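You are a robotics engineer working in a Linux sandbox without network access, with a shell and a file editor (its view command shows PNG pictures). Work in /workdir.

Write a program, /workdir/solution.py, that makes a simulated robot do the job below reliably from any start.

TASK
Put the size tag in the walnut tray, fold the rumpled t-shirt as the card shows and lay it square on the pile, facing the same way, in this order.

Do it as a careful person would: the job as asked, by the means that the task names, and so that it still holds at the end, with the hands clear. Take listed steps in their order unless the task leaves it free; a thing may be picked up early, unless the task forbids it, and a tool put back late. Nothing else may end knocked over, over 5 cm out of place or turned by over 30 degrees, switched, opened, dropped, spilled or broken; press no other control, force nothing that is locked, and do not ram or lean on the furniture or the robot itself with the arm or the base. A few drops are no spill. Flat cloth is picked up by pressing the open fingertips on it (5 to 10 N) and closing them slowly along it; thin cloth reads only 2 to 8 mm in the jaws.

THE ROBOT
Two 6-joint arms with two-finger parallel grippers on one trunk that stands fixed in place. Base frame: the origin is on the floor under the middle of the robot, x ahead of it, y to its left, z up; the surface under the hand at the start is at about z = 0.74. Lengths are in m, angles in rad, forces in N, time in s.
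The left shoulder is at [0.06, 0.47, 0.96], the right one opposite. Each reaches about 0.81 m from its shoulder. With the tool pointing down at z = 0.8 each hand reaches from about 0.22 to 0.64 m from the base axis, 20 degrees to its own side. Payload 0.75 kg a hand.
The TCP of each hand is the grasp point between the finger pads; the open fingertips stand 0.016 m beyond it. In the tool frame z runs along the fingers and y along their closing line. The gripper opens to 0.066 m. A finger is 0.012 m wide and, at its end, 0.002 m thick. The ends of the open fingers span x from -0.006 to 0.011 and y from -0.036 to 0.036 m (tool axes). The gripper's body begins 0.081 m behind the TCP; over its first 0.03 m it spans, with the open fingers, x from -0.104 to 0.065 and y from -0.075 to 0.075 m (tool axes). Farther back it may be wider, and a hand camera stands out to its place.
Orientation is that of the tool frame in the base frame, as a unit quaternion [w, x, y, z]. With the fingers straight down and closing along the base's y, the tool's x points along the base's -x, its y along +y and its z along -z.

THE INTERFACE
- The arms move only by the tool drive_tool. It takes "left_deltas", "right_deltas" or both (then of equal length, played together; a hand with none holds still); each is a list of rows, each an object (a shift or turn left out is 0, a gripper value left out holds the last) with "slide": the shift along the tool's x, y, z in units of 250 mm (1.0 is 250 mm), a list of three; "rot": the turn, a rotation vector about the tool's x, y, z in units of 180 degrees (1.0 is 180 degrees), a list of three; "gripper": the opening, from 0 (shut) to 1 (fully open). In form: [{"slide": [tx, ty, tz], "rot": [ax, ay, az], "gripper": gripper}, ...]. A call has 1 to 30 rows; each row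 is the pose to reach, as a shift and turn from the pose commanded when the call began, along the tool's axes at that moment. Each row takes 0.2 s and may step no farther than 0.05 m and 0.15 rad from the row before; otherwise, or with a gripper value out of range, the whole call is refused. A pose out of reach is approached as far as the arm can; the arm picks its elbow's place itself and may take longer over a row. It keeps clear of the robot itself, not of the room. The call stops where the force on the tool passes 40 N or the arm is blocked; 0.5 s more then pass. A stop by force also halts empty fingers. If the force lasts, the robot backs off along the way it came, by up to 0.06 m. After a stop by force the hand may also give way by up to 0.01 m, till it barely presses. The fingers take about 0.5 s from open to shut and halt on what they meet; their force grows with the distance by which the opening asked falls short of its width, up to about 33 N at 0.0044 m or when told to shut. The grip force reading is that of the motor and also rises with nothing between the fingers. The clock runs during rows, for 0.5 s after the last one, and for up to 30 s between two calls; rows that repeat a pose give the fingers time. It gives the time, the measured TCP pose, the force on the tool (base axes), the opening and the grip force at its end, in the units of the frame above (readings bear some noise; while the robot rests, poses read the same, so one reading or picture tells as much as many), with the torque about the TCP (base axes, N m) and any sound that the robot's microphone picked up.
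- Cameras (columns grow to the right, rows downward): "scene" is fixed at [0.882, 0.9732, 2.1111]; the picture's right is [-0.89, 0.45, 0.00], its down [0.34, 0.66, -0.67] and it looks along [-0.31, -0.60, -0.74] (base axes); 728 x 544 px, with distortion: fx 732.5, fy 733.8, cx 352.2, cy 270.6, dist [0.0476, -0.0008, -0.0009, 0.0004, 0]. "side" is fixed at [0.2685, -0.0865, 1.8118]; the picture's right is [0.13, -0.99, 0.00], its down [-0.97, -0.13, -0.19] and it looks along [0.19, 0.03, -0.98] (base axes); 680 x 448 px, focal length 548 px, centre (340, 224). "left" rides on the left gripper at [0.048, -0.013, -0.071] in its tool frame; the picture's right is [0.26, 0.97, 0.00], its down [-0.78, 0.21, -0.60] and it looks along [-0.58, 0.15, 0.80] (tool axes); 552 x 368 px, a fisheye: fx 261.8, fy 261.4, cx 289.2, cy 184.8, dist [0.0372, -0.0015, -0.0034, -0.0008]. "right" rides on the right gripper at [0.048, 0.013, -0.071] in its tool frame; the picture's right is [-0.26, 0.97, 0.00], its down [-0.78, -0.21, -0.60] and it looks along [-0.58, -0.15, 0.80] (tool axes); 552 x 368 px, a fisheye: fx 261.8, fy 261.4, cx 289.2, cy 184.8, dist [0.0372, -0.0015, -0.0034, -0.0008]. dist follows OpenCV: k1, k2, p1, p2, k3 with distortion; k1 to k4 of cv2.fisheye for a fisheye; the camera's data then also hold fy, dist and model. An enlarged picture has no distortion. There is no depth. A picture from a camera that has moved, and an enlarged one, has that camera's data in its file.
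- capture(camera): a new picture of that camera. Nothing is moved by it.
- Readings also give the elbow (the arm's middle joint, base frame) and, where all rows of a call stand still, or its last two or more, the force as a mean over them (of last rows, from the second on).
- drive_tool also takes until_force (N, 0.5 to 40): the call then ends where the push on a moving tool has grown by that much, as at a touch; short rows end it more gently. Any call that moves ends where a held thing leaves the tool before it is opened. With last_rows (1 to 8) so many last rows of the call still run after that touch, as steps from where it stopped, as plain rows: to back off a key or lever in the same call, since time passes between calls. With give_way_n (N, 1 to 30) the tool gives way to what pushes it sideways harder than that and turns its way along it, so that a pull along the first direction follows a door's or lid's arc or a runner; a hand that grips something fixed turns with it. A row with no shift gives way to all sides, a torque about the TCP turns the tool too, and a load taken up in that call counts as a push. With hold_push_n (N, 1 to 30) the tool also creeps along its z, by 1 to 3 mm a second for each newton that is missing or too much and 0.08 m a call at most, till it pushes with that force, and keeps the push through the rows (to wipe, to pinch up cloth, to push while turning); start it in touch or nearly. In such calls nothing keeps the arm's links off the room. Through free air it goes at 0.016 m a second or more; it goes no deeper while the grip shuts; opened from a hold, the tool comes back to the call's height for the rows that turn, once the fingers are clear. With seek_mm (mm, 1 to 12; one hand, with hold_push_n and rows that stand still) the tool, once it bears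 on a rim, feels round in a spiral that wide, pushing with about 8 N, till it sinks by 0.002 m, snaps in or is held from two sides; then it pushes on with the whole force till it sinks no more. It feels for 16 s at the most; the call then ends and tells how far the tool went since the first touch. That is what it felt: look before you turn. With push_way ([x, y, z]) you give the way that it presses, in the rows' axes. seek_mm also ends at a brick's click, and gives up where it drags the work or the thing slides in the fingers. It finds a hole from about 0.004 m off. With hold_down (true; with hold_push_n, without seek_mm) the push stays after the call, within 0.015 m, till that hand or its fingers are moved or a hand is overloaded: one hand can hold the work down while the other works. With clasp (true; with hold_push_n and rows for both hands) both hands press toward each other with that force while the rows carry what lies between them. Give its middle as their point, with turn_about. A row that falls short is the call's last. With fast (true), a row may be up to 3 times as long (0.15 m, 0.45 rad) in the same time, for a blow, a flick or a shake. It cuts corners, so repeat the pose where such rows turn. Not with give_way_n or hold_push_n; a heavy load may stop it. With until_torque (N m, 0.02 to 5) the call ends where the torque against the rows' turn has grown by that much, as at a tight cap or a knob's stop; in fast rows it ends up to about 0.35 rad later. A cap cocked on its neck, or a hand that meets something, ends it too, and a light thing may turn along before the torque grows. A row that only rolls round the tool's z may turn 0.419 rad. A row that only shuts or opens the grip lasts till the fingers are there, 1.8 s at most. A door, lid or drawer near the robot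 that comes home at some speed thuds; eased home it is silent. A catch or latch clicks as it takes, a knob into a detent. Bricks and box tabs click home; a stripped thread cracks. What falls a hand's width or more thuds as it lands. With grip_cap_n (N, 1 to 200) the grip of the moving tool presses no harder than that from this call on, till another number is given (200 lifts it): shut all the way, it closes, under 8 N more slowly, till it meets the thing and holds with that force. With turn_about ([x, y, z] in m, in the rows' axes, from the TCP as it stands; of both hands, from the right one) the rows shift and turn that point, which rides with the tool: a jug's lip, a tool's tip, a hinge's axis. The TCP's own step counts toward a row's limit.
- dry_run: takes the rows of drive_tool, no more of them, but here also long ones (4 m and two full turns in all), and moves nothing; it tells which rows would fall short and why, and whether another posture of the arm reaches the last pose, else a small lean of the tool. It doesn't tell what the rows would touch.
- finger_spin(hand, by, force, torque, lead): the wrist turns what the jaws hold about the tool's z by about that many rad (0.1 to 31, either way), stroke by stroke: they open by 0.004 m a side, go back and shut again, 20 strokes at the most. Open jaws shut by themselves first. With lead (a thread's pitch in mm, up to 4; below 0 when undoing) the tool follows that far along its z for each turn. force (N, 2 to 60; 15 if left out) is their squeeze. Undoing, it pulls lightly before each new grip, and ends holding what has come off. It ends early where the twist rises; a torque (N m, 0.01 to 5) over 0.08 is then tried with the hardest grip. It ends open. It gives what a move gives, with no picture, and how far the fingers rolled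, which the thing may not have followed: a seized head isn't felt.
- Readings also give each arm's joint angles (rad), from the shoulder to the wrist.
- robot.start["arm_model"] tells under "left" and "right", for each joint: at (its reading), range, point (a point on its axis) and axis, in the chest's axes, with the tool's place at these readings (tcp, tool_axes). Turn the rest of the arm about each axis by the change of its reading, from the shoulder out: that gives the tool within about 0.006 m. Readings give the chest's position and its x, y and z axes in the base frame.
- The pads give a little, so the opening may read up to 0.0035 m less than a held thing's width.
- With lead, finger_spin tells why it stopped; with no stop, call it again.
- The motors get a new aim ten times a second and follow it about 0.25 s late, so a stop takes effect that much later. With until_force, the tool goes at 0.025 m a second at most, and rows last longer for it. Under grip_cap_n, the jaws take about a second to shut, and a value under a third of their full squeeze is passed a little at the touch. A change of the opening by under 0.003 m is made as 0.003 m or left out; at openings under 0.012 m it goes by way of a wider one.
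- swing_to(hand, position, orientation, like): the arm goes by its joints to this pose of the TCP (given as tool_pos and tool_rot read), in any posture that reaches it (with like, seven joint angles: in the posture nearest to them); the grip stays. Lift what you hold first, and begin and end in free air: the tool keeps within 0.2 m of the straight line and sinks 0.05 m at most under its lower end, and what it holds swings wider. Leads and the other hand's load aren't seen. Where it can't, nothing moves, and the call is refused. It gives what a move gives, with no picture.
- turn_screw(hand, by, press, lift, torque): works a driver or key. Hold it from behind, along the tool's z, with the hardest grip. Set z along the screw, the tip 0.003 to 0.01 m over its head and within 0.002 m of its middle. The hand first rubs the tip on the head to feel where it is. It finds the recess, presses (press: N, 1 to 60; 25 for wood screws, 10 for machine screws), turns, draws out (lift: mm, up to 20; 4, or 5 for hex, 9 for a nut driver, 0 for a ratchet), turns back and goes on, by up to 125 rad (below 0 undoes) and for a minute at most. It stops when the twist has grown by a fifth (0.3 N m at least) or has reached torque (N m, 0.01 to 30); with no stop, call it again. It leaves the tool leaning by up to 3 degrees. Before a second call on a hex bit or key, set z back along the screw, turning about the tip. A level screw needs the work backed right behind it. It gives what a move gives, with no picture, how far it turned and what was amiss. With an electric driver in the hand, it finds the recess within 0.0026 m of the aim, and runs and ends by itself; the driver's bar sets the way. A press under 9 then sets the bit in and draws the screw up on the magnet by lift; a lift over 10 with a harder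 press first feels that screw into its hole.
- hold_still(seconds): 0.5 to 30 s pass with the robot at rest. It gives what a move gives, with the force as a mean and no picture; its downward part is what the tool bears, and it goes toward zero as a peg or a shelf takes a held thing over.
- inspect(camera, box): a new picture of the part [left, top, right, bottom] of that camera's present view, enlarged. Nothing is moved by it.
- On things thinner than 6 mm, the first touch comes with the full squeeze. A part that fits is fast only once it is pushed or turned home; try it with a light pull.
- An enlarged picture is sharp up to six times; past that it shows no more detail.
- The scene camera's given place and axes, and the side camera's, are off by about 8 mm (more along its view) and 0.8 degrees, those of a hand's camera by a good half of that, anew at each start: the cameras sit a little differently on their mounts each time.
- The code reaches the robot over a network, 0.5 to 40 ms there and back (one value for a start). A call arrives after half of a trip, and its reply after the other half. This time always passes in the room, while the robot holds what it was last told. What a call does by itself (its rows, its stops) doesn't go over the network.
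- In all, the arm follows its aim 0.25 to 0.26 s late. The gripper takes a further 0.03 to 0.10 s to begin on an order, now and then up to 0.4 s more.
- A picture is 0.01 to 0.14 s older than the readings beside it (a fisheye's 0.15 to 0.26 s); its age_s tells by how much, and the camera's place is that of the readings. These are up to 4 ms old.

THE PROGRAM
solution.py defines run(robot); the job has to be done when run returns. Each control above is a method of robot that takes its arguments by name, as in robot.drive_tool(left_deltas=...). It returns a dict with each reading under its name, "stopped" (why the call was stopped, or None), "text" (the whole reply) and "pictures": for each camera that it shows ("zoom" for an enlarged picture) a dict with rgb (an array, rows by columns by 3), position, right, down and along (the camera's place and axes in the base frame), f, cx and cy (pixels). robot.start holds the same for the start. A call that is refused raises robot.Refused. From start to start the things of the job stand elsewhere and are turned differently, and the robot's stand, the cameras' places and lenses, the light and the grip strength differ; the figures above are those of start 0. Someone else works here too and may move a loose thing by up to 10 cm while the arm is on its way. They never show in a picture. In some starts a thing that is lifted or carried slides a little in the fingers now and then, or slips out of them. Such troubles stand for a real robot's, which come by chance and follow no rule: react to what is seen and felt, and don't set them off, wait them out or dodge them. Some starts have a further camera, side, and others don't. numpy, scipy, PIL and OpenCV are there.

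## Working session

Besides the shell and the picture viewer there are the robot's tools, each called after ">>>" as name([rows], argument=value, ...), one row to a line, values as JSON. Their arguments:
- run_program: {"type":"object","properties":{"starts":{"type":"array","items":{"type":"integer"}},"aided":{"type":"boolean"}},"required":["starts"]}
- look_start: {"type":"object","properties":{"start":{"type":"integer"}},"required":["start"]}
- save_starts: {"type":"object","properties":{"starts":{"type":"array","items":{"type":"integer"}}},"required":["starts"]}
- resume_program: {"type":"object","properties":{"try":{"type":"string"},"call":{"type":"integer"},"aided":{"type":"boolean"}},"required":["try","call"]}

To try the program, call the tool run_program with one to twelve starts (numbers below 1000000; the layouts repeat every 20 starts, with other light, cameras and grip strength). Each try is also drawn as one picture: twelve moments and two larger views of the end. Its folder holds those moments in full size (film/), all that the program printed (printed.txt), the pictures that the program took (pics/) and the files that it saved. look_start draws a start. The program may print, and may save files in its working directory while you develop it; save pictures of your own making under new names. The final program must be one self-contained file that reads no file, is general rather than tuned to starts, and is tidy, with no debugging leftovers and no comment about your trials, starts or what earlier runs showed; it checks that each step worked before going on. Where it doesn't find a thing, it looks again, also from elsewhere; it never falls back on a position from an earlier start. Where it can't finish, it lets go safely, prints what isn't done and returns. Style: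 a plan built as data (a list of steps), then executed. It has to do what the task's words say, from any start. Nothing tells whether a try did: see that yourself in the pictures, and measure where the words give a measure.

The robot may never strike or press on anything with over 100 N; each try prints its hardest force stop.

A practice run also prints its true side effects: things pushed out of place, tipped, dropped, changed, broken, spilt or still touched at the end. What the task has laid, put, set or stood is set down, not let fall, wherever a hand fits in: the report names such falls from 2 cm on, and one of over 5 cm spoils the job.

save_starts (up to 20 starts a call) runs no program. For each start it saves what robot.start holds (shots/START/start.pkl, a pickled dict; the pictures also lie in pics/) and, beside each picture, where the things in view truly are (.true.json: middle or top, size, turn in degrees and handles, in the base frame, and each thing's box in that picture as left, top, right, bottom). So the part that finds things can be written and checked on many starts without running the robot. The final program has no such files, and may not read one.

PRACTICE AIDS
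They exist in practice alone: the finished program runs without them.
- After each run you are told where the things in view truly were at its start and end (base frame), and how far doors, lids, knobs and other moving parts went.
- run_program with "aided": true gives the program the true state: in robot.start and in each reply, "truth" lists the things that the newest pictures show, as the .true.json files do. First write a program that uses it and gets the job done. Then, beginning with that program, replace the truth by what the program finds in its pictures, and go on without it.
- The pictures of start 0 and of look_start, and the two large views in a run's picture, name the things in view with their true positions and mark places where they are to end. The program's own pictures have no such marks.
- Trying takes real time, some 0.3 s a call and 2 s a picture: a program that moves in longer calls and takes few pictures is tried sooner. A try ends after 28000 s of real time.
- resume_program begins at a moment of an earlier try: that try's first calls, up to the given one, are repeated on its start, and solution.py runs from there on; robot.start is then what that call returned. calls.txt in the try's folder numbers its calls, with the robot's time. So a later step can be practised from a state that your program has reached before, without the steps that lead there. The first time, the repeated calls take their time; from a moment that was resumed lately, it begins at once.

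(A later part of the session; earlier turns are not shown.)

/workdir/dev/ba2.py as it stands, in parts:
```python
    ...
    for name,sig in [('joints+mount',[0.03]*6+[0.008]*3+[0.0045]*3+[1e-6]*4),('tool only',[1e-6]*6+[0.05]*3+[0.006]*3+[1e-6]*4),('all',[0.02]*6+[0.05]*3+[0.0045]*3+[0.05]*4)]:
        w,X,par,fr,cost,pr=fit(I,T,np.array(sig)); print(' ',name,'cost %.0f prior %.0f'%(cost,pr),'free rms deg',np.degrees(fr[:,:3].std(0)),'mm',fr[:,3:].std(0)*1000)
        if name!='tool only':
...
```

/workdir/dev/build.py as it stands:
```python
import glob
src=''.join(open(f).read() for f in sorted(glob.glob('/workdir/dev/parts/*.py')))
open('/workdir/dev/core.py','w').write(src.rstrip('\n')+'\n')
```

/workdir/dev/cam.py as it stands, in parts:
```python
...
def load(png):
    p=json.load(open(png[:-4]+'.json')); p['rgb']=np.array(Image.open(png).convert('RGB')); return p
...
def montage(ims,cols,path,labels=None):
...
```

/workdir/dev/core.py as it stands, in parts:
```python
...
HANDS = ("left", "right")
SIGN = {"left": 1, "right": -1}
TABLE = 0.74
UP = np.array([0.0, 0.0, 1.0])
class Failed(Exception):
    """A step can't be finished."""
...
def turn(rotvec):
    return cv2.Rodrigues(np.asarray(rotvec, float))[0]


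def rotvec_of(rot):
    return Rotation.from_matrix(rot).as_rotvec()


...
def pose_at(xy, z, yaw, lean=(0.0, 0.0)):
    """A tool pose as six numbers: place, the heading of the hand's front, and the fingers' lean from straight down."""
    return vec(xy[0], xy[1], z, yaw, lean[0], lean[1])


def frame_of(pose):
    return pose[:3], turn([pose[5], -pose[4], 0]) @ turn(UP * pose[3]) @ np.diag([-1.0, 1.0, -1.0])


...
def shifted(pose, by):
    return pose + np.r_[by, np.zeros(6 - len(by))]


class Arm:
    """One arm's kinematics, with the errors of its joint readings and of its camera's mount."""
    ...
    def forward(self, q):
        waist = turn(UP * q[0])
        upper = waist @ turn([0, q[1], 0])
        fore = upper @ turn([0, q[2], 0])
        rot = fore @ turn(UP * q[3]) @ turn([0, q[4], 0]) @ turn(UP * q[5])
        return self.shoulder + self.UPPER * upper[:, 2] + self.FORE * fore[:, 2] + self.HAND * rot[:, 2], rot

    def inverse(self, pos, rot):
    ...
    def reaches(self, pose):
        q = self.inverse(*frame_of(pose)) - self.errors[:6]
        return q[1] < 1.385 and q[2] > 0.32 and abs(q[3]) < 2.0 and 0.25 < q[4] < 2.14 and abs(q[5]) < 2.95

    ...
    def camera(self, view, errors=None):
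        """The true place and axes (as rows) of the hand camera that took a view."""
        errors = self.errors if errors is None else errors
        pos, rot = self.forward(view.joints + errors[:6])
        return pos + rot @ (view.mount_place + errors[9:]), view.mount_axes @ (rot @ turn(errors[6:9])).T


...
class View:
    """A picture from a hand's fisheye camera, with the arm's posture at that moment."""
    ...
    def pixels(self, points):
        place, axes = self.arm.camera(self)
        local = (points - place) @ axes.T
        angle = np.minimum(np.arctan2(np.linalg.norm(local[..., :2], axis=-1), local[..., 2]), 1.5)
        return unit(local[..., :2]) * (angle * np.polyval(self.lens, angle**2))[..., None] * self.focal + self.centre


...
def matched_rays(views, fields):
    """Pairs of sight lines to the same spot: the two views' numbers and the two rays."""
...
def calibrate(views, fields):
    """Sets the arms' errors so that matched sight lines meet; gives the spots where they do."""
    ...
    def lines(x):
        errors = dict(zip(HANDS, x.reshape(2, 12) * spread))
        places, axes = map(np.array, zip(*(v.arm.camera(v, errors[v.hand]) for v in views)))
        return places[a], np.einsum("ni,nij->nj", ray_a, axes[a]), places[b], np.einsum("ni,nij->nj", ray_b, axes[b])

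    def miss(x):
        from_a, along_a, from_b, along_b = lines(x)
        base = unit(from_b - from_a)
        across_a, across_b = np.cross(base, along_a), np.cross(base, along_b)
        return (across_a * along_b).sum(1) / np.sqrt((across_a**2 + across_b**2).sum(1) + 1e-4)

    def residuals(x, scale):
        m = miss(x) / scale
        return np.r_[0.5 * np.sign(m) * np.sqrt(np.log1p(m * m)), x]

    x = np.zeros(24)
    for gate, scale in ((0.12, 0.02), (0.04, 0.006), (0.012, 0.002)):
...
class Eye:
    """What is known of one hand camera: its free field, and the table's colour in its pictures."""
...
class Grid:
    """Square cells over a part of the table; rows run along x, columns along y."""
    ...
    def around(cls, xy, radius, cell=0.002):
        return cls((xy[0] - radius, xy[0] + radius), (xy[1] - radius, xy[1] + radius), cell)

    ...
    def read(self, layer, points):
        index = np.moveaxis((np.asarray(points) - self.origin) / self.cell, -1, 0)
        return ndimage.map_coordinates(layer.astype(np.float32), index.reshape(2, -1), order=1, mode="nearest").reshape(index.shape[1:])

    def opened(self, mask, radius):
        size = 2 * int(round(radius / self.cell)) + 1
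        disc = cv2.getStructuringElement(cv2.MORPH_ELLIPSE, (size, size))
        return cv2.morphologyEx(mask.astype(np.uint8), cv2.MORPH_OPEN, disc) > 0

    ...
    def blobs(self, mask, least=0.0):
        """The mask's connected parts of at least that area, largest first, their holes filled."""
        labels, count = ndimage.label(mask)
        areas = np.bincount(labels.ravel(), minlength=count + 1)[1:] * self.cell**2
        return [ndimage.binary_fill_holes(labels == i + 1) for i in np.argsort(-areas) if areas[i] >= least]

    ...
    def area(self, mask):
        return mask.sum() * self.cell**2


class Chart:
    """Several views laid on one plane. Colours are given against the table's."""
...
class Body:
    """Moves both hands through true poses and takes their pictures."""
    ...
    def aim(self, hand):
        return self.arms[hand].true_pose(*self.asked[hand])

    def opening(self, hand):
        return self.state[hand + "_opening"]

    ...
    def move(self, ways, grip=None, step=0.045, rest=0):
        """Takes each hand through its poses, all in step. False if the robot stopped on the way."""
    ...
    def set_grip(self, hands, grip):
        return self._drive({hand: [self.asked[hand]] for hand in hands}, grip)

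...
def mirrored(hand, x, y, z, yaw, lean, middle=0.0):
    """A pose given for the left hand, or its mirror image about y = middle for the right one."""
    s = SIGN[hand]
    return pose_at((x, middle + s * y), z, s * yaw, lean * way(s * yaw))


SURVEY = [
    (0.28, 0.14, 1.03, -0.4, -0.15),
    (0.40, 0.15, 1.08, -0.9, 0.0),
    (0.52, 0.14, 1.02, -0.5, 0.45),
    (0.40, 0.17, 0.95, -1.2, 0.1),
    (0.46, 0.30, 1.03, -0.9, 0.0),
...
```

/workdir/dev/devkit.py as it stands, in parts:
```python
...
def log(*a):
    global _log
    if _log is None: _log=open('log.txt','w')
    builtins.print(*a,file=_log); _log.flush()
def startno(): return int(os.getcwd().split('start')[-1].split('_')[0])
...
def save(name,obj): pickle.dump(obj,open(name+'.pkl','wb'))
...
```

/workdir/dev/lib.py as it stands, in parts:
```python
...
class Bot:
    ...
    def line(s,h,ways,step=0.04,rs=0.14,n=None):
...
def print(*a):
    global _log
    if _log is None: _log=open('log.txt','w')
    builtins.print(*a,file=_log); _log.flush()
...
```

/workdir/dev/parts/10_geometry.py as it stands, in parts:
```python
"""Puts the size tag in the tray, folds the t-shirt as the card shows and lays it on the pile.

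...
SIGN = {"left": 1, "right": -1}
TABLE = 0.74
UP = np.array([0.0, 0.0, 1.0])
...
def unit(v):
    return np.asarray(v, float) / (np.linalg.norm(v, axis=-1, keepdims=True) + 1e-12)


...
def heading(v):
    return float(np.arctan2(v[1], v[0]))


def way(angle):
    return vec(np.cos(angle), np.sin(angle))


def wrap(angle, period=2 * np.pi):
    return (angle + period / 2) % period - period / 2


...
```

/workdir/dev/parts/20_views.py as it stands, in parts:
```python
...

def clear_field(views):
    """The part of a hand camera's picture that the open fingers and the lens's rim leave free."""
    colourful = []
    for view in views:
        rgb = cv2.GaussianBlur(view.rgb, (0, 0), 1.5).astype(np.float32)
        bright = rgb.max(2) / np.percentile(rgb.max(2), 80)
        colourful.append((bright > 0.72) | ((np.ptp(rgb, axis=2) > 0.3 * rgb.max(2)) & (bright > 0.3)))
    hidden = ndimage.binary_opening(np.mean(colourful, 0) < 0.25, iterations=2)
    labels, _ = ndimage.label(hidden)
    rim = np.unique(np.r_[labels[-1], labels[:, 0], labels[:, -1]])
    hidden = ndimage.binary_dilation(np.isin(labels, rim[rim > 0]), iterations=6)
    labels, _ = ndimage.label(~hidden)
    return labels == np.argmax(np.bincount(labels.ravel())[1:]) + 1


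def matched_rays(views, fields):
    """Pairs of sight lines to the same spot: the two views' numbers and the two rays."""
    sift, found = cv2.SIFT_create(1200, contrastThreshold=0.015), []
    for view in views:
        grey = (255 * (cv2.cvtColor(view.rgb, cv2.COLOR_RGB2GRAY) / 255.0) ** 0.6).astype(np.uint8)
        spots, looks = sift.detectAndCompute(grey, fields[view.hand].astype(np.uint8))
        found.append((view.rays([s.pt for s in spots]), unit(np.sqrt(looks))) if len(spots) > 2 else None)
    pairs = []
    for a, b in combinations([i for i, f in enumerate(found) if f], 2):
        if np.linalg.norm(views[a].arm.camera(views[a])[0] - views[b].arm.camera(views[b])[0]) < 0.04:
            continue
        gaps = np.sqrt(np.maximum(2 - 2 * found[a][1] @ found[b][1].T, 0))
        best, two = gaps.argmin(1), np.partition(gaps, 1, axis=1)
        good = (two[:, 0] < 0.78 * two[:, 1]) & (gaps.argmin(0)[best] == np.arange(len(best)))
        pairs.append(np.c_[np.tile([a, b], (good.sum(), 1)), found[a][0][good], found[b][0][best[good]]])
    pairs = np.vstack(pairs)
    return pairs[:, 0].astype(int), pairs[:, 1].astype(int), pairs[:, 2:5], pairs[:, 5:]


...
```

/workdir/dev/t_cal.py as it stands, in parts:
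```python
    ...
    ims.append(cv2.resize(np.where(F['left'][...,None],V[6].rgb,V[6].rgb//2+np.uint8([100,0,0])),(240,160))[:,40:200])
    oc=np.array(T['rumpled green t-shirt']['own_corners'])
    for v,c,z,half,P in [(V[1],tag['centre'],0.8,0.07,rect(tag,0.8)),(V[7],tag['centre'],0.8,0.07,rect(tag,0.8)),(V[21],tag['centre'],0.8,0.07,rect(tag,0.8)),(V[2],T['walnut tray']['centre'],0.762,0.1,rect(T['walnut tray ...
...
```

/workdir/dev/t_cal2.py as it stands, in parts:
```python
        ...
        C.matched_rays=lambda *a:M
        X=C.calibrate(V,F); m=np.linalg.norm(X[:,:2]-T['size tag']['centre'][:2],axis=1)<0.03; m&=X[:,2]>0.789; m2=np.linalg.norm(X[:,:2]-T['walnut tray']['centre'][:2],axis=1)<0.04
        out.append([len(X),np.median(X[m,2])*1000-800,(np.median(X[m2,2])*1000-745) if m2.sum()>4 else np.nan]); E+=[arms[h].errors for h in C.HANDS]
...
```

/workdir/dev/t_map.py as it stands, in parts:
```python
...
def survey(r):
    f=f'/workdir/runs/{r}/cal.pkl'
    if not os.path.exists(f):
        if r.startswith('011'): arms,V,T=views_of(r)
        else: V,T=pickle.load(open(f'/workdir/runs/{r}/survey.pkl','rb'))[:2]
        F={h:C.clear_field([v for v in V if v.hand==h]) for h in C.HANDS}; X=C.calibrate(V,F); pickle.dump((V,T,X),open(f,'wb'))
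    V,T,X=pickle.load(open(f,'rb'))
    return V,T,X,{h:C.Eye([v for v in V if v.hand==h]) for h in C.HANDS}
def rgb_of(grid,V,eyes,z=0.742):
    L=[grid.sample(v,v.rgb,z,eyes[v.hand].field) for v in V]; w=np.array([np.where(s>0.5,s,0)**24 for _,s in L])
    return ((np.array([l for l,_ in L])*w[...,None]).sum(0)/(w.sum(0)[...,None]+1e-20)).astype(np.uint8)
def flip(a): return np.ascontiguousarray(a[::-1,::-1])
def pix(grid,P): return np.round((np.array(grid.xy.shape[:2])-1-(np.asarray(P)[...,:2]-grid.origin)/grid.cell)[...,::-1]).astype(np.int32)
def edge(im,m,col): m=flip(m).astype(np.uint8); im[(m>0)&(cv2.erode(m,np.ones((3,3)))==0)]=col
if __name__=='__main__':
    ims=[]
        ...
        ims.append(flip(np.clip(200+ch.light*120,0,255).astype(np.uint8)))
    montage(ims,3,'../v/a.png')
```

View /workdir/v/a.png

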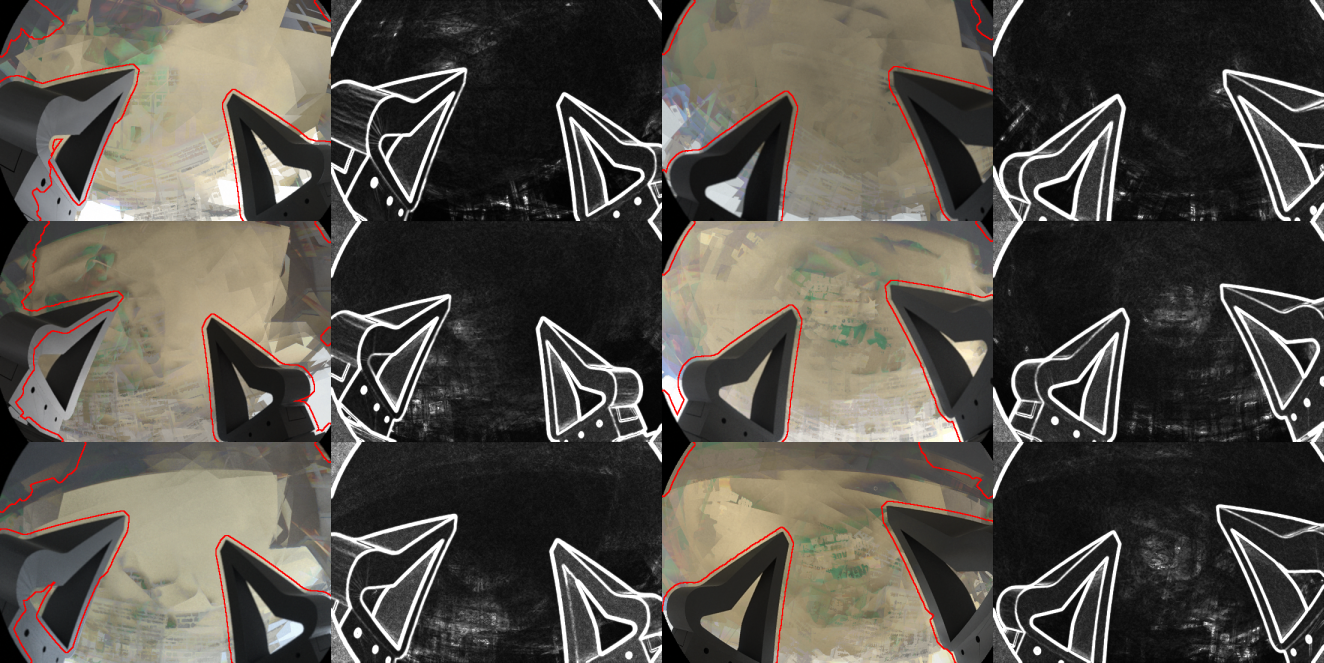

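```bash
cd /workdir/dev; python3 - <<'EOF'
s=open('parts/20_views.py').read()
a=s.index('def clear_field'); b=s.index('def matched_rays')
s=s[:a]+'''def clear_field(views):
    """The part of a hand camera's picture that is free: bounded by the edges that stay put as the hand moves."""
    slopes = []
    for view in views:
        light = np.log(cv2.GaussianBlur(view.rgb.astype(np.float32), (0, 0), 1.2) + 8)
        slopes.append(np.sqrt(sum((slope**2).sum(2) for slope in np.gradient(light, axis=(0, 1)))))
    labels, _ = ndimage.label(np.percentile(slopes, 30, axis=0) > 0.035)
    outlines = (labels > 0) & (np.bincount(labels.ravel())[labels] > 250)
    room = ndimage.distance_transform_edt(~outlines)
    labels, _ = ndimage.label(room > 14)
    widest = labels == np.argmax(np.bincount(labels.ravel())[1:]) + 1
    return ndimage.distance_transform_edt(~widest) < 11


'''+s[b:]
open('parts/20_views.py','w').write(s)
EOF
cat > parts/35_find.py <<'EOF'
# ---------------------------------------------------------------- finding things


class Box:
    """A rectangle on the table: its middle, the heading of its length, and its length and width."""

    def __init__(self, middle, angle, size):
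        self.middle, self.angle, self.size = np.asarray(middle, float), float(angle), np.asarray(size, float)

    @classmethod
    def about(cls, points):
        middle, size, degrees = cv2.minAreaRect(np.float32(points))
        angle = np.radians(degrees) + (np.pi / 2 if size[0] < size[1] else 0)
        return cls(middle, wrap(angle, np.pi), sorted(size, reverse=True))

    @property
    def axes(self):
        return np.array([way(self.angle), way(self.angle + np.pi / 2)])

    def local(self, points):
        return (np.asarray(points) - self.middle) @ self.axes.T

    def world(self, along, across):
        return self.middle + np.stack(np.broadcast_arrays(along, across), -1) @ self.axes

    def distance(self, points):
        """Signed distance to the outline, positive outside."""
        beyond = np.abs(self.local(points)) - self.size / 2
        return np.linalg.norm(np.maximum(beyond, 0), axis=-1) + np.minimum(beyond.max(-1), 0)

    def fitted(self, outline, give=0.003):
        """This box drawn onto an outline, heedless of rounded corners and bits that stick out."""
        start = np.r_[self.middle, self.angle, self.size]
        x = least_squares(lambda x: Box(x[:2], x[2], x[3:]).distance(outline), start, loss="cauchy", f_scale=give).x
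        return Box(x[:2], x[2], x[3:])


def commonest(values, width):
    values = np.asarray(values)
    near = np.abs(values[:, None] - values) < width
    return float(np.median(values[near[near.sum(1).argmax()]]))


def find_tray(chart):
    """The dark reddish square."""
    grid = chart.grid
    wood = chart.seen & (chart.green < -0.09) & (chart.light < -0.35)
    for blob in grid.blobs(grid.opened(ndimage.binary_fill_holes(wood), 0.012), 0.006):
        box = Box.about(grid.outline(blob))
        if 0.1 < box.size[1] and box.size[0] < 0.17 and grid.area(blob) > 0.75 * box.size.prod():
            return box.fitted(grid.outline(blob))
    return None


def find_pile(chart):
    """The green rectangle with a light print on it, its heading towards the collar."""
    grid = chart.grid
    found = []
    for blob in grid.blobs(grid.opened(chart.cloth, 0.002), 0.02):
        outline = grid.outline(blob)
        box = Box.about(outline).fitted(outline)
        found.append((grid.area(blob & ~chart.cloth) - 0.1 * np.abs(box.distance(outline)).mean(), box, outline))
    if not found:
        return None
    _, box, outline = max(found, key=lambda f: f[0])
    along, across = box.local(outline).T
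    ends = [(along * end > 0.35 * box.size[0]) & (np.abs(across) < 0.42 * box.size[1]) for end in (1, -1)]
    waviness = [np.std(along[end] - np.polyval(np.polyfit(across[end], along[end], 1), across[end])) for end in ends]
    return box if waviness[0] >= waviness[1] else Box(box.middle, wrap(box.angle + np.pi), box.size)


def find_tag(chart, within):
    """The light wooden oblong with dark lettering, somewhere in a mask."""
    grid = chart.grid
    wood = np.clip((-chart.blue - chart.green) / 0.08, -1, 1) * (chart.green < 0.1) - (chart.green >= 0.1)
    score = np.where(chart.seen, wood, 0).astype(np.float32)
    reach = int(0.07 / grid.cell)
    offsets = np.dstack(np.mgrid[-reach : reach + 1, -reach : reach + 1]) * grid.cell
    best = (-np.inf, None)
    for angle in np.arange(0, np.pi, np.pi / 60):
        distance = Box((0, 0), angle, TAG_SIZE[:2]).distance(offsets)
        inside, ring = distance < 0, (distance > 0.002) & (distance < 0.012)
        match = cv2.filter2D(score, -1, np.float32(inside / inside.sum() - ring / ring.sum()), borderType=cv2.BORDER_REPLICATE)
        match = np.where(within, match, -np.inf)
        index = np.unravel_index(match.argmax(), match.shape)
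        if match[index] > best[0]:
            best = (match[index], Box(grid.xy[index], wrap(angle, np.pi), TAG_SIZE[:2]))
    return best


def find_tips(grid, mask, arm=0.035):
    """The sharp corners of a mask's outline: place, the heading into the cloth, and their angle."""
    outline = ndimage.gaussian_filter1d(grid.outline(mask), 1.0, axis=0, mode="wrap")
    steps = int(arm / grid.cell / 1.1)
    before, after = unit(np.roll(outline, steps, 0) - outline), unit(np.roll(outline, -steps, 0) - outline)
    inward = unit(before + after)
    angle = np.arccos(np.clip((before * after).sum(1), -1, 1))
    angle[grid.read(mask, outline + 0.01 * inward) < 0.5] = np.pi
    sharpest = (angle == ndimage.minimum_filter1d(angle, 2 * steps + 1, mode="wrap")) & (angle < 2.2)
    return [(outline[i], heading(inward[i]), angle[i]) for i in np.nonzero(sharpest)[0]]


EOF
sed -i 's/^TABLE = 0.74$/TABLE = 0.74\nTAG_SIZE = (0.09, 0.04, 0.018)/' parts/10_geometry.py
python3 build.py; rm ../runs/*/cal.pkl; cat > t_find.py <<'EOF'
from t_map import *
def drawbox(im,g,b,col): cv2.polylines(im,[pix(g,b.world(np.array([1,1,-1,-1])*b.size[0]/2,np.array([1,-1,-1,1])*b.size[1]/2))],True,col,1,cv2.LINE_AA)
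def err(b,t,per,off=0): return ((b.middle-t['centre'][:2])*1000).round(0),round(np.degrees(C.wrap(b.angle-np.radians(t['yaw']+off),per)),1),(b.size*1000).round()
if __name__=='__main__':
  ims=[]
  for r in sys.argv[1:]:
    V,T,X,eyes=survey(r); g=C.Grid((0.12,0.9),(-0.72,0.6),0.003); ch=C.Chart(g,V,eyes,0.742)
    tray=C.find_tray(C.Chart(g,V,eyes,0.755)); pile=C.find_pile(ch); zs=X[pile.distance(X[:,:2])<-0.02,2]
    g2=C.Grid.around(pile.middle,0.19); c2=C.Chart(g2,V,eyes,0.78); pile=C.find_pile(c2); c3=C.Chart(g2,V,eyes,0.797); sc,tag=C.find_tag(c3,pile.distance(g2.xy)<0)
    zs=X[(pile.distance(X[:,:2])<-0.02)&(tag.distance(X[:,:2])>0.01),2]; zt=X[tag.distance(X[:,:2])<-0.005,2]
    print(r,'tray',*err(tray,T['walnut tray'],np.pi/2),'pile',*err(pile,T['top'],2*np.pi,90),'tag',round(sc,2),*err(tag,T['size tag'],np.pi)[:2],'z',round(C.commonest(zs,0.004),4),len(zs),round(C.commonest(zt,0.004),4))
    im=flip(rgb_of(g2,V,eyes,0.79)); drawbox(im,g2,pile,(255,0,255)); drawbox(im,g2,tag,(255,0,0)); ims.append(im)
    c=np.array(T['shirt' if 'shirt' in T else 'rumpled green t-shirt']['centre']); g3=C.Grid.around(c,0.19); c4=C.Chart(g3,V,eyes,0.744); m=g3.blobs(g3.opened(c4.footprint&(pile.distance(g3.xy)>0.02),0.002))[0]
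    im=flip(rgb_of(g3,V,eyes,0.744)); edge(im,m,(255,0,255))
    for p,a,an in C.find_tips(g3,m): cv2.line(im,pix(g3,p).tolist(),pix(g3,p+0.02*C.way(a)).tolist(),(255,255,0)); cv2.putText(im,'%d'%np.degrees(an),pix(g3,p).tolist(),0,0.35,(255,255,255))
    ims.append(im)
  montage([cv2.resize(i,None,fx=1.15,fy=1.15) for i in ims],6,'../v/a.png')
EOF
python3 t_find.py 014_start20 011_start0 011_start6 011_start27 011_start12 011_start33 011_start18
```

```text
014_start20 tray [2. 0.] 1.1 [126. 115.] pile [-13.  -3.] -0.1 [200. 173.] tag 1.92 [-5. -5.] 1.0 z 0.7656 102 0.7897
011_start0 tray [-4. -2.] 0.5 [128. 126.] pile [-17.   2.] 0.3 [198. 178.] tag 1.8 [-9.  0.] 1.0 z 0.7723 164 0.7954
011_start6 tray [-5. -1.] 0.2 [127. 126.] pile [-16.   3.] -1.1 [199. 173.] tag 1.98 [-7.  0.] 2.0 z 0.7721 767 0.7967
011_start27 tray [ 3. -5.] -0.0 [129. 128.] pile [-17.  -3.] -0.7 [199. 178.] tag 1.91 [-7. -4.] -1.0 z 0.7702 254 0.7942
011_start12 tray [-4.  3.] 0.3 [129. 127.] pile [-11.   7.] -0.1 [201. 176.] tag 1.81 [-4.  4.] -0.0 z 0.7733 682 0.7979
011_start33 tray [ 7. -1.] -1.3 [128. 126.] pile [-8. -1.] 0.3 [201. 176.] tag 1.85 [-2. -1.] 1.0 z 0.7751 445 0.7996
011_start18 tray [ 2. -1.] -0.1 [128. 126.] pile [-12.   4.] -1.5 [198. 172.] tag 1.68 [-4. -3.] 1.0 z 0.7724 329 0.7966
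```

View /workdir/v/a.png

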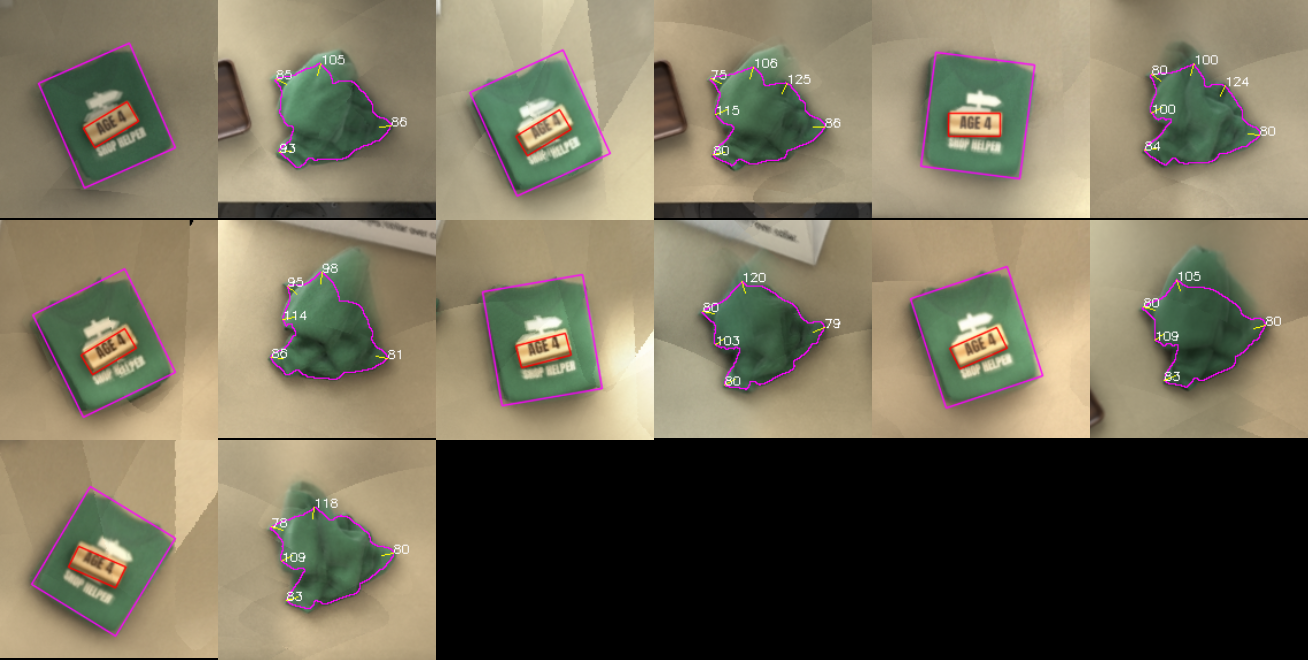

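```bash
cd /workdir/dev; cat > t_cal3.py <<'EOF'
from t_map import *
from scipy.optimize import least_squares
from core import unit,HANDS
def matches(r):
    f=f'/workdir/runs/{r}/match.pkl'; V,T,X,eyes=survey(r)
    if not os.path.exists(f): pickle.dump(C.matched_rays(V,{h:eyes[h].field for h in HANDS}),open(f,'wb'))
    return V,T,pickle.load(open(f,'rb'))
spread = np.repeat([0.02, 0.008, 0.008, 0.05, 0.02, 0.04, 0.008, 0.0045], [1, 1, 1, 1, 1, 1, 3, 3])
if __name__=='__main__':
 for r in sys.argv[1:]:
    views,T,(a,b,ray_a,ray_b)=matches(r); arms={v.hand:v.arm for v in views}
    def lines(x):
        errors = dict(zip(HANDS, x.reshape(2, 12) * spread))
        places, axes = map(np.array, zip(*(v.arm.camera(v, errors[v.hand]) for v in views)))
        return places[a], np.einsum("ni,nij->nj", ray_a, axes[a]), places[b], np.einsum("ni,nij->nj", ray_b, axes[b])
    def geo(x):
        from_a, along_a, from_b, along_b = lines(x); base = unit(from_b - from_a)
        ca, cb = np.cross(base, along_a), np.cross(base, along_b); normal = np.cross(along_a, along_b)
        depth = (np.cross(from_b - from_a, along_b) * normal).sum(1) / ((normal**2).sum(1) + 1e-9)
        return (ca * along_b).sum(1) / np.sqrt((ca**2 + cb**2).sum(1) + 1e-4), from_a + depth[:, None] * along_a, np.linalg.norm(normal,axis=1)
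    x=np.r_[arms['left'].errors/spread,arms['right'].errors/spread]; m,X,nn=geo(x); k=np.abs(m)<0.008; a,b,ray_a,ray_b=a[k],b[k],ray_a[k],ray_b[k]; m,X,nn=geo(x)
    tg=(np.linalg.norm(X[:,:2]-T['size tag']['centre'][:2],axis=1)<0.025)&(nn>0.2)&(np.abs(m)<0.003); tg&=np.abs(X[:,2]-C.commonest(X[tg&(X[:,2]>0.783),2],0.004))<0.005
    def res(x,w):
        m,X,_=geo(x); m=m/0.002; return np.r_[0.5*np.sign(m)*np.sqrt(np.log1p(m*m)),x,w*(X[tg,2].mean()-0.8)]
    for w in (0,3000):
        s=least_squares(res,x,args=(w,),max_nfev=20,ftol=1e-5); out=''
        for h,e in zip(HANDS,s.x.reshape(2,12)*spread):
            A=C.Arm(h); out+=f' | {h[0]}'
            for row in [(0.3,0.15,0.9,0,0),(0.45,0.15,0.76,-0.6,0.1),(0.62,0.12,0.76,-0.55,0.6)]:
                f=C.frame_of(C.mirrored(h,*row)); out+=' '+str(((A.forward(A.inverse(*f)+e[:6])[0]-f[0])*1000).round(0))
            out+=' mz %.0f'%(e[11]*1000)
        print(r[4:],w,'cost %.0f'%s.cost,'tag %.1f'%(geo(s.x)[1][tg,2].mean()*1000-800),out)
EOF
python3 t_cal3.py 014_start20 011_start0 011_start6 011_start27 011_start12 011_start33 011_start18
```

```text
start20 0 cost 155 tag -10.2  | l [-1. -1. -1.] [ 1.  3. -3.] [ 4. 10. -4.] mz 3 | r [ 3. -4. -4.] [-2. -2. -5.] [-5.  4. -7.] mz 8
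start20 3000 cost 171 tag -0.3  | l [-3. -1.  3.] [0. 1. 3.] [4. 7. 2.] mz 2 | r [ 2. -5. -0.] [-1. -2. -0.] [-5.  4. -1.] mz 4
start0 0 cost 212 tag -4.5  | l [-4. -0. -1.] [-1.  3. -2.] [ 2.  8. -4.] mz 12 | r [ 2. -3. -3.] [-2. -1. -4.] [-6.  5. -5.] mz -0
start0 3000 cost 226 tag -0.7  | l [-3. -1.  1.] [-0.  2.  0.] [ 3.  8. -1.] mz 11 | r [ 2. -2. -1.] [-1.  1. -2.] [-5.  7. -3.] mz -2
start6 0 cost 316 tag -3.2  | l [-2.  1. -3.] [-3.  0. -3.] [-3. -2. -4.] mz -7 | r [-1. -6. -3.] [-3. -6. -4.] [-3. -6. -7.] mz -5
start6 3000 cost 332 tag -1.1  | l [-1. -0. -0.] [-2. -1. -1.] [-3. -3. -2.] mz -8 | r [-1. -5. -1.] [-2. -5. -1.] [-2. -5. -4.] mz -5
start27 0 cost 288 tag -5.9  | l [ -0. -10.  -0.] [ 5. -5. -1.] [9. 5. 2.] mz -2 | r [ 4. -4. -4.] [ 2. -5. -5.] [ 1. -4. -6.] mz -1
start27 3000 cost 320 tag -1.1  | l [  0. -10.   3.] [ 6. -6.  3.] [10.  4.  6.] mz -3 | r [ 4. -2. -0.] [ 3. -3. -1.] [ 2. -3. -2.] mz -2
start12 0 cost 270 tag -2.1  | l [ 1.  4. -2.] [-0.  5. -2.] [-1.  4. -3.] mz 1 | r [-3.  4. -0.] [ 1.  1. -0.] [ 4. -4.  1.] mz 1
start12 3000 cost 273 tag -0.4  | l [ 1.  4. -0.] [ 0.  4. -0.] [ 0.  4. -1.] mz 0 | r [-2.  4.  1.] [1. 2. 2.] [ 4. -4.  3.] mz 0
start33 0 cost 292 tag -0.5  | l [  5. -10.  -1.] [  2. -14.  -1.] [ -4. -21.   3.] mz 3 | r [ 3. -2. -0.] [ 3. -3.  0.] [ 4. -5.  1.] mz 5
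start33 3000 cost 292 tag -0.1  | l [  6. -10.  -0.] [  2. -14.  -0.] [ -4. -22.   4.] mz 3 | r [ 3. -2.  0.] [ 4. -3.  1.] [ 4. -5.  1.] mz 5
start18 0 cost 243 tag -3.7  | l [ 2. -5. -1.] [ 1. -6. -1.] [-2. -9.  1.] mz 1 | r [ 4. -2. -2.] [ 1. -1. -3.] [-2.  2. -4.] mz -2
start18 3000 cost 254 tag -0.7  | l [ 2. -5.  1.] [ 1. -7.  1.] [ -1. -10.   3.] mz 0 | r [ 4. -1.  1.] [ 2. -0. -0.] [-1.  3. -1.] mz -3
```

```bash
cd /workdir/dev; python3 - <<'EOF'
s=open('parts/20_views.py').read()
s=s.replace('''    def residuals(x, scale):
        m = miss(x) / scale
        return np.r_[0.5 * np.sign(m) * np.sqrt(np.log1p(m * m)), x]
''','''    def residuals(x, scale):
        m = miss(x) / scale
        heights = [arm.forward(usual + e[:6])[0][2] - TABLE for e in x.reshape(2, 12) * spread]
        return np.r_[0.5 * np.sign(m) * np.sqrt(np.log1p(m * m)), x, np.divide(heights, 0.0003)]
''')
s=s.replace('''0.008, 0.0045], [1, 1, 1, 1, 1, 1, 3, 3])
''','''0.008, 0.0035], [1, 1, 1, 1, 1, 1, 3, 3])
    arm = Arm("left")
    usual = arm.inverse(*frame_of(pose_at((0.45, 0.2), TABLE, -0.6)))  # here the readings' height can be trusted
''')
open('parts/20_views.py','w').write(s)
EOF
cat > parts/50_cloth.py <<'EOF'
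# ---------------------------------------------------------------- handling cloth


def touching(pose, z):
    """The pose, at the height where the fingertips just touch a surface at z."""
    lean = np.linalg.norm(pose[4:])
    return np.r_[pose[:2], z + 0.016 * np.cos(lean) + 0.006 * np.sin(lean), pose[3:]]


def level_pose(arm, xy, z, yaw):
    """A pose with both fingertips on the surface about xy, closing as nearly across yaw as the arm's reach allows."""
    bearing = arm.bearing(xy)
    off = wrap(yaw - bearing, np.pi)
    for share in np.linspace(1, 0, 11):
        facing = bearing + share * off
        for lean in sorted(np.arange(-0.3, 0.6 + 0.3 * (1 - share), 0.03), key=lambda t: abs(t - 0.06)):
            tips = xy - 0.016 * np.sin(lean) * way(facing)
            pose = touching(pose_at(tips, z, facing, lean * way(facing)), z)
            if arm.reaches(shifted(pose, -0.012 * UP)) and arm.reaches(shifted(pose, 0.03 * UP)):
                return pose
    return None


def press_down(body, poses, grip):
    """Lowers the open fingertips from just above their poses until each hand bears on the surface."""
    body.move({h: [shifted(p, 0.04 * UP), shifted(p, 0.024 * UP), shifted(p, 0.008 * UP)] for h, p in poses.items()}, grip)
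    goals = {h: shifted(p, body.aim(h)[:3] - body.pose(h)[:3] - 0.002 * UP) for h, p in poses.items()}
    for _ in range(4):
        before = {h: (body.pose(h)[2], body.aim(h)[2]) for h in goals}
        if not body.move({h: [goal] for h, goal in goals.items()}, grip, step=0.007):
            return
        lag = {h: body.pose(h)[2] - before[h][0] - body.aim(h)[2] + before[h][1] for h in goals}
        TRACE("press", {h: (body.pose(h)[:3] - poses[h][:3], round(lag[h], 4), body.state[h + "_force"]) for h in goals})
        goals = {h: shifted(body.aim(h), -0.004 * UP) for h in goals if lag[h] < 0.0028}
        if not goals:
            return


def pinch(body, spots, z=TABLE, grip=0.55, over=0.86):
    """Pinches the cloth at each hand's spot (place, yaw). True if every hand then holds some."""
    poses = {h: level_pose(body.arms[h], xy, z, yaw) for h, (xy, yaw) in spots.items()}
    if any(p is None for p in poses.values()):
        raise Failed("the cloth lies out of reach")
    body.move({h: [np.r_[p[:2], over, p[3:]]] for h, p in poses.items()}, grip)
    press_down(body, poses, grip)
    for _ in range(3):
        if body.set_grip(list(spots), 0.0) and all(body.opening(h) < 0.02 for h in spots):
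            break
    TRACE("pinch", body.state["clock"], {h: (body.opening(h), body.pose(h)[:3] - poses[h][:3]) for h in spots})
    return holding(body, spots)


def holding(body, hands):
    return all(body.opening(h) > 0.0007 for h in hands)


def let_go(body, hands, grip=0.45):
    body.set_grip(hands, grip)
    ways = {}
    for hand in hands:
        back = shifted(body.aim(hand), -0.03 * frame_of(body.aim(hand))[1][:, 2])
        ways[hand] = [back, shifted(back, 0.08 * UP)]
    body.move(ways)


def TRACE(*a):
    pass


EOF
python3 build.py; cat >> devkit.py <<'EOF'
C.TRACE=log
LOOK=[(0.33,0.19,1.10,-0.9,-0.1),(0.50,0.17,1.06,-0.9,0.15)]
class X:
    """experiment bench"""
    def __init__(s,r):
        s.r=r; s.b=Body(r); s.n=0; s.y0=0.0
    def survey(s):
        b=s.b; V=[]
        for row in SURVEY:
            b.move({h:[mirrored(h,*row)] for h in HANDS},grip=1,rest=1); V+=[b.view(h) for h in HANDS]
        s.eyes={h:Eye([v for v in V if v.hand==h]) for h in HANDS}
        P=calibrate(V,{h:s.eyes[h].field for h in HANDS}); save('cal',(V,dict(s.r.T),P)); s.V=V
        g=Grid((0.12,0.9),(-0.72,0.6),0.003); ch=Chart(g,V,s.eyes,0.742); s.pile=find_pile(ch)
        bare=ch.seen&(np.abs(ch.blue)<0.1)&(np.abs(ch.green)<0.1); col=np.abs(g.xy[0,:,1])<0.3
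        s.edge=g.xy[np.argmax(bare[:,col].mean(1)>0.7),0,0]; log('edge',s.edge,'t',b.state['clock'])
    def cloth(s,V,z=0.744,foot=False):
        g=Grid((0.14,0.82),(s.y0-0.34,s.y0+0.34)); ch=Chart(g,V,s.eyes,z)
        return g,g.blobs(g.opened((ch.footprint if foot else ch.cloth)&(s.pile.distance(g.xy)>0.008),0.002))[0]
    def look(s,name,poses=LOOK):
        b=s.b; V=[]; rows=poses if b.aim('left')[0]+b.aim('right')[0]<0.8 else poses[::-1]
        for row in rows:
            b.move({h:[mirrored(h,*row,s.y0)] for h in HANDS},grip=1,rest=1); V+=[b.view(h) for h in HANDS]
        s.n+=1; t=s.r.T.get('shirt'); save(f'look{s.n}_{name}',(V,dict(s.r.T))); s.V=V
        if t: log(name,'t',b.state['clock'],'own',t['own_corners'],'neck',t['neck'],'open',t['lies_open'],'top',t['top_z'])
        return s.cloth(V)
    def pair(s,rows,w,yaw,lean=0.3):
        return {h:[pose_at((x,s.y0+SIGN[h]*w),z,-SIGN[h]*yaw if yaw is not None else s.b.aim(h)[3],lean*way(-SIGN[h]*0.7)) for x,z in rows] for h in HANDS}
    def lift(s,z,hs=HANDS): return {h:[np.r_[s.b.aim(h)[:2],z,s.b.aim(h)[3:]]] for h in hs}
    def pass1(s,xh):
        b=s.b; g,m=s.cloth(s.V,foot=True); tips=[t for t in find_tips(g,m) if t[2]<1.8]
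        l,r=max(((l,r) for l in tips for r in tips if l[0][1]-r[0][1]>0.08),key=lambda p:p[0][0][1]-p[1][0][1]-1.5*(p[0][0][0]+p[1][0][0]))
        log('tips',l,r,s.r.T['shirt']['own_corners'])
        pinch(b,{h:(t[0]+0.012*way(t[1]),t[1]) for h,t in zip(HANDS,(l,r))},grip=0.6,over=0.88)
        up=s.lift(0.85); a=s.pair([(0.42,1.0)],0.14,0.8); c=s.pair([(0.45,1.22),(xh+0.37,1.21),(xh+0.37,1.14),(xh+0.28,1.0),(xh+0.12,0.82),(xh+0.06,0.775),(xh,0.758)],0.155,0.8,0.4)
        b.move({h:up[h]+a[h]+c[h] for h in HANDS}); log('held',[b.opening(h) for h in HANDS]); let_go(b,HANDS)
    def shoulders(s,g,m,xh,a):
        b=s.b; t=s.r.T['shirt']; oc=np.array(t['own_corners'])[:,:2]; n=np.array(t['neck'][:2]); F=Box(n,heading(n-(oc[0]+oc[1])/2),(1,1)); L=F.local(g.xy[m]); sp={}; back=[]
        for h in HANDS:
            top=L[:,0]>-0.12; ac=min(a,(L[top,1]*SIGN[h]).max()-0.02); al=L[np.abs(L[:,1]-SIGN[h]*ac)<0.003,0].max()-0.017
            sp[h]=(F.world(al,SIGN[h]*ac),-0.5*SIGN[h]); back.append((al,ac))
        al,ac=np.array(back).T; w=(np.hypot(ac,0.6*al).mean()); log('shoulder',al,ac,w)
        pinch(b,sp); xe=xh+0.41+al.mean()*0.8; H=0.74+0.41+al.mean()*0.6
        up=s.lift(0.83); c=s.pair([(0.48,1.0),(0.40,H+0.08),(xh+0.02,H+0.07),(xh+0.02,H+0.02),(xh+0.09,H-0.06),(xe-0.10,0.83),(xe-0.04,0.775),(xe,0.757)],w,0.5,0.2)
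        b.move({h:up[h]+c[h] for h in HANDS}); log('held',[b.opening(h) for h in HANDS]); let_go(b,HANDS)
    def frame(s,g,m):
        o=g.outline(m); x0=np.percentile(o[:,0],5); low=o[o[:,0]<x0+0.18]; B=Box((x0+0.3,np.mean([low[:,1].min(),low[:,1].max()])),0,(0.6,np.ptp(low[:,1])-0.01)).fitted(low)
        hem=B.world(-B.size[0]/2,0); L=Box(hem,B.angle,(1,1)).local(o); horns=[o[np.where((L[:,1]*k>0.02)&(L[:,1]*k<0.09),L[:,0],-1).argmax()] for k in (1,-1)]
        n=np.mean(horns,0); F=Box(hem,heading(n-hem),(np.linalg.norm(n-hem),B.size[1])); log('frame',hem,np.degrees([B.angle,F.angle]),F.size); return F
    def side(s,F,g,m,h,half=0.0925):
        b=s.b; k=SIGN[h]; o=HANDS[h=='left']; L=F.local(g.outline(m))*[1,k]
        corner=L[np.argmax(L[:,1]-L[:,0])]; up=L[L[:,0]>0.2]; tip=up[np.argmax(up[:,1]+0.3*up[:,0])]
        P={o:corner+[0.018,-0.013],h:tip+[-0.006,-0.016]}; log('side',h,corner,tip)
        pinch(b,{n:(F.world(p[0],k*p[1]),F.angle-k*np.pi/2*(1 if n==h else -1)) for n,p in P.items()},grip=0.45)
        W={}
        for n,p in P.items():
            r=(max(p[1],0.195) if n==h else p[1])-half; a=b.aim(n); r0=p[1]-half
            W[n]=[pose_at(F.world(p[0],k*(half+(r0 if t<1.5 else r)*np.cos(t))),0.762+0.7*r*np.sin(t),a[3],a[4:]) for t in np.linspace(0,np.pi,7)[1:]]
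        b.move(W,step=0.035); log('laid',{n:b.pose(n)-W[n][-1] for n in W},[b.opening(n) for n in W]); let_go(b,HANDS,0.4)
    def hem(s,g,m,total=0.222):
        b=s.b; o=g.outline(m); B=Box.about(o).fitted(o); L=B.local(o); lo=-B.size[0]/2; hi=L[:,0].max(); log('strip',B.middle,np.degrees(B.angle),B.size,hi-lo)
        w=B.size[1]/2-0.022; P={h:(lo+0.016,SIGN[h]*w) for h in HANDS}
        pinch(b,{h:(B.world(*p),B.angle-0.4*SIGN[h]) for h,p in P.items()},grip=0.5)
        fold=hi-total+0.006; r=fold-lo-0.016
        W={h:[pose_at(B.world(fold-r*np.cos(t),p[1]),0.765+0.7*r*np.sin(t)+0.005*t,b.aim(h)[3],b.aim(h)[4:]) for t in np.linspace(0,np.pi,9)[1:]] for h,p in P.items()}
        b.move(W,step=0.04); log('laid',{n:b.pose(n)-W[n][-1] for n in W},[b.opening(n) for n in W]); let_go(b,HANDS,0.4)
EOF
cat > ../solution.py <<'EOF'
import sys; sys.path.insert(0,'/workdir/dev')
from devkit import *
@guarded
def run(r):
    K=startno(); x=X(r); x.survey(); x.y0={8:0.0,13:0.0,6:-0.02,11:0.03}[K%20]; xh=max(0.215,x.edge+0.015)
    x.pass1(xh+0.03); g,m=x.look('pass1')
    x.shoulders(g,m,xh,[0.13,0.155,0.18][K//20%3]); g,m=x.look('spread'); F=x.frame(g,m)
    x.side(F,g,m,'left'); g,m=x.look('left')
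    x.side(F,g,m,'right'); g,m=x.look('right')
    x.hem(g,m); x.look('hem')
EOF
cat > mock.py <<'EOF'
"""kinematic stand-in: replays a run's survey, then shows a drawn flat shirt; checks the row limits"""
import sys,os,pickle,runpy,numpy as np,cv2,types
sys.path.insert(0,'/workdir/dev')
import core as C
from scipy.spatial.transform import Rotation as Rot
class Refused(Exception): pass
class Mock:
    Refused=Refused
    def __init__(s,run,looks=None):
        s.V,s.T=pickle.load(open(f'/workdir/runs/{run}/cal.pkl','rb'))[:2]; s.k=0; s.t=0; s.looks=looks or []
        if 'shirt' not in s.T: s.T['shirt']=s.T['rumpled green t-shirt']
        s.pose={h:C.frame_of(C.mirrored(h,0.3,0.15,1.05,0,0)) for h in C.HANDS}; s.g={h:0.066 for h in C.HANDS}; s.start=s.state(); s.start['pictures']={}
        s.field={h:C.clear_field([v for v in s.V if v.hand==h]) for h in C.HANDS}; s.calls=0
    def state(s):
        d={'clock':round(s.t,1),'stopped':None,'text':''}
        for h in C.HANDS:
            p,R=s.pose[h]; p=p.copy(); p[2]=max(p[2]+0.005,0.757)
            d[h+'_tool_pos']=p; d[h+'_tool_rot']=np.roll(Rot.from_matrix(R).as_quat(),1); d[h+'_opening']=s.g[h]; d[h+'_force']=[0,0,0]; d[h+'_finger_force']=0
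        return d
    def drive_tool(s,**k):
        n=set(); s.calls+=1
        for h in C.HANDS:
            rows=k.get(h+'_deltas')
            if not rows: continue
            n.add(len(rows)); p0,R0=s.pose[h]; p,R=p0,R0
            for r in rows:
                q=p0+R0@np.array(r['slide'])*0.25; Q=R0@C.turn(np.array(r['rot'])*np.pi)
                if np.linalg.norm(q-p)>0.05 or np.linalg.norm(C.rotvec_of(R.T@Q))>0.15: raise Refused(f'step {h} {np.linalg.norm(q-p)} {np.linalg.norm(C.rotvec_of(R.T@Q))}')
                p,R=q,Q
                if 'gripper' in r: s.g[h]=max(0.003,r['gripper']*0.066)
            s.pose[h]=(p,R)
        assert len(n)==1 and max(n)<=30
        s.t+=0.5+0.2*max(n); return s.state()
    def capture(s,camera):
        v=[v for v in s.V if v.hand==camera][min(s.k//2,len(s.V)//2-1)]; s.k+=1; T=dict(s.T); st=s.state(); p,R=st[camera+'_tool_pos'],s.pose[camera][1]; rgb=v.rgb
        if s.k<=len(s.V): p,R=v.arm.forward(v.joints)
        ax=v.mount_axes@R.T; pic=dict(rgb=rgb,position=p+R@v.mount_place,right=ax[0],down=ax[1],along=ax[2],f=v.focal[0],fy=v.focal[1],cx=v.centre[0],cy=v.centre[1],dist=v.lens[3::-1])
        if s.k>len(s.V):
            w=C.View(camera,v.arm,pic,p,R); rgb=np.zeros_like(rgb); rgb[:]=(180,165,135)
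            half=np.array([(0,0),(0,.155),(.24,.155),(.235,.185),(.32,.235),(.385,.13),(.405,.068),(.42,.054),(.41,0)]); P=np.r_[half,half[::-1]*[1,-1]]+[0.23,0]
            P=np.vstack([np.linspace(a,b,12) for a,b in zip(P,np.roll(P,-1,0))]); cv2.fillPoly(rgb,[w.pixels(np.c_[P,np.full(len(P),0.744)]).astype(np.int32)],(55,110,70)); pic['rgb']=rgb
            T['shirt']=dict(T['shirt'],neck=[0.64,0,0.74],own_corners=[[.23,-.155,.74],[.23,.155,.74],[0,0,0],[0,0,0]])
        return {'pictures':{camera:pic},'truth':list(T.values())}
if __name__=='__main__':
    d='/tmp/mock_start'+sys.argv[2]; os.makedirs(d,exist_ok=True); os.chdir(d); m=Mock(sys.argv[1])
    runpy.run_path('/workdir/solution.py')['run'](m); print('calls',m.calls,'t',m.t); print(open('log.txt').read()[-int(sys.argv[3]):])
EOF
python3 mock.py 014_start20 8 2500
```

```text
CRASH
calls 57 t 92.70000000000005
p.float64(0.0033), [0, 0, 0])}
pinch 61.4 {'right': (0.003, array([ 0.    ,  0.    , -0.0027])), 'left': (0.003, array([-0.    , -0.    ,  0.0008]))}
laid {'right': array([-0., -0.,  0.,  0.,  0., -0.]), 'left': array([-0.    ,  0.    ,  0.    ,  0.    ,  0.3655, -0.3699])} [0.003, 0.003]
left t 70.5 own [[0.23, -0.155, 0.74], [0.23, 0.155, 0.74], [0, 0, 0], [0, 0, 0]] neck [0.64, 0, 0.74] open 0.18 top 0.843
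side right [0.     0.1554] [0.3184 0.2379]
press {'left': (array([-0.    , -0.    , -0.0002]), np.float64(0.0018), [0, 0, 0]), 'right': (array([ 0.    , -0.    , -0.0013]), np.float64(0.0007), [0, 0, 0])}
press {'left': (array([-0.0001, -0.    , -0.0002]), np.float64(0.004), [0, 0, 0]), 'right': (array([ 0.    , -0.    , -0.0012]), np.float64(0.004), [0, 0, 0])}
pinch 76.6 {'left': (0.003, array([-0.0001, -0.    , -0.0002])), 'right': (0.003, array([ 0.    , -0.    , -0.0012]))}
laid {'left': array([-0.,  0., -0.,  0., -0.,  0.]), 'right': array([ 0.    , -0.    , -0.    ,  0.    ,  0.3957,  0.4241])} [0.003, 0.003]
right t 85.7 own [[0.23, -0.155, 0.74], [0.23, 0.155, 0.74], [0, 0, 0], [0, 0, 0]] neck [0.64, 0, 0.74] open 0.18 top 0.843
strip [0.4343 0.0012] -89.50401618083987 [0.31  0.415] 0.38918011481390713
press {'left': (array([-0.0001, -0.    ,  0.0043]), np.float64(0.0063), [0, 0, 0]), 'right': (array([-0.   ,  0.   , -0.002]), np.float64(0.0), [0, 0, 0])}
press {'right': (array([ 0.    ,  0.    , -0.0047]), np.float64(0.0013), [0, 0, 0])}
press {'right': (array([ 0.0001,  0.    , -0.0047]), np.float64(0.004), [0, 0, 0])}
pinch 92.7 {'left': (0.003, array([-0.0001, -0.    ,  0.0043])), 'right': (0.003, array([ 0.0001,  0.    , -0.0047]))}
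CRASH Traceback (most recent call last):
  File "/workdir/dev/devkit.py", line 35, in run
    try: f(Spy(robot))
         ~^^^^^^^^^^^^
  File "/workdir/solution.py", line 10, in run
    x.hem(g,m); x.look('hem')
    ~~~~~^^^^^
  File "/workdir/dev/devkit.py", line 103, in hem
    b.move(W,step=0.04); log('laid',{n:b.pose(n)-W[n][-1] for n in W},[b.opening(n) for n in W]); let_go(b,HANDS,0.4)
    ~~~~~~^^^^^^^^^^^^^
  File "/workdir/dev/core.py", line 459, in move
    eased = {hand: self._eased(hand, last[hand] + part * span) for hand, span in spans.items()}
                   ~~~~~~~~~~~^^^^^^^^^^^^^^^^^^^^^^^^^^^^^^^^
  File "/workdir/dev/core.py", line 476, in _eased
    raise Failed(f"the {hand} hand can't reach {np.round(pose[:3], 2)}")
core.Failed: the left hand can't reach [ 0.62 -0.08  0.88]

real 14
```

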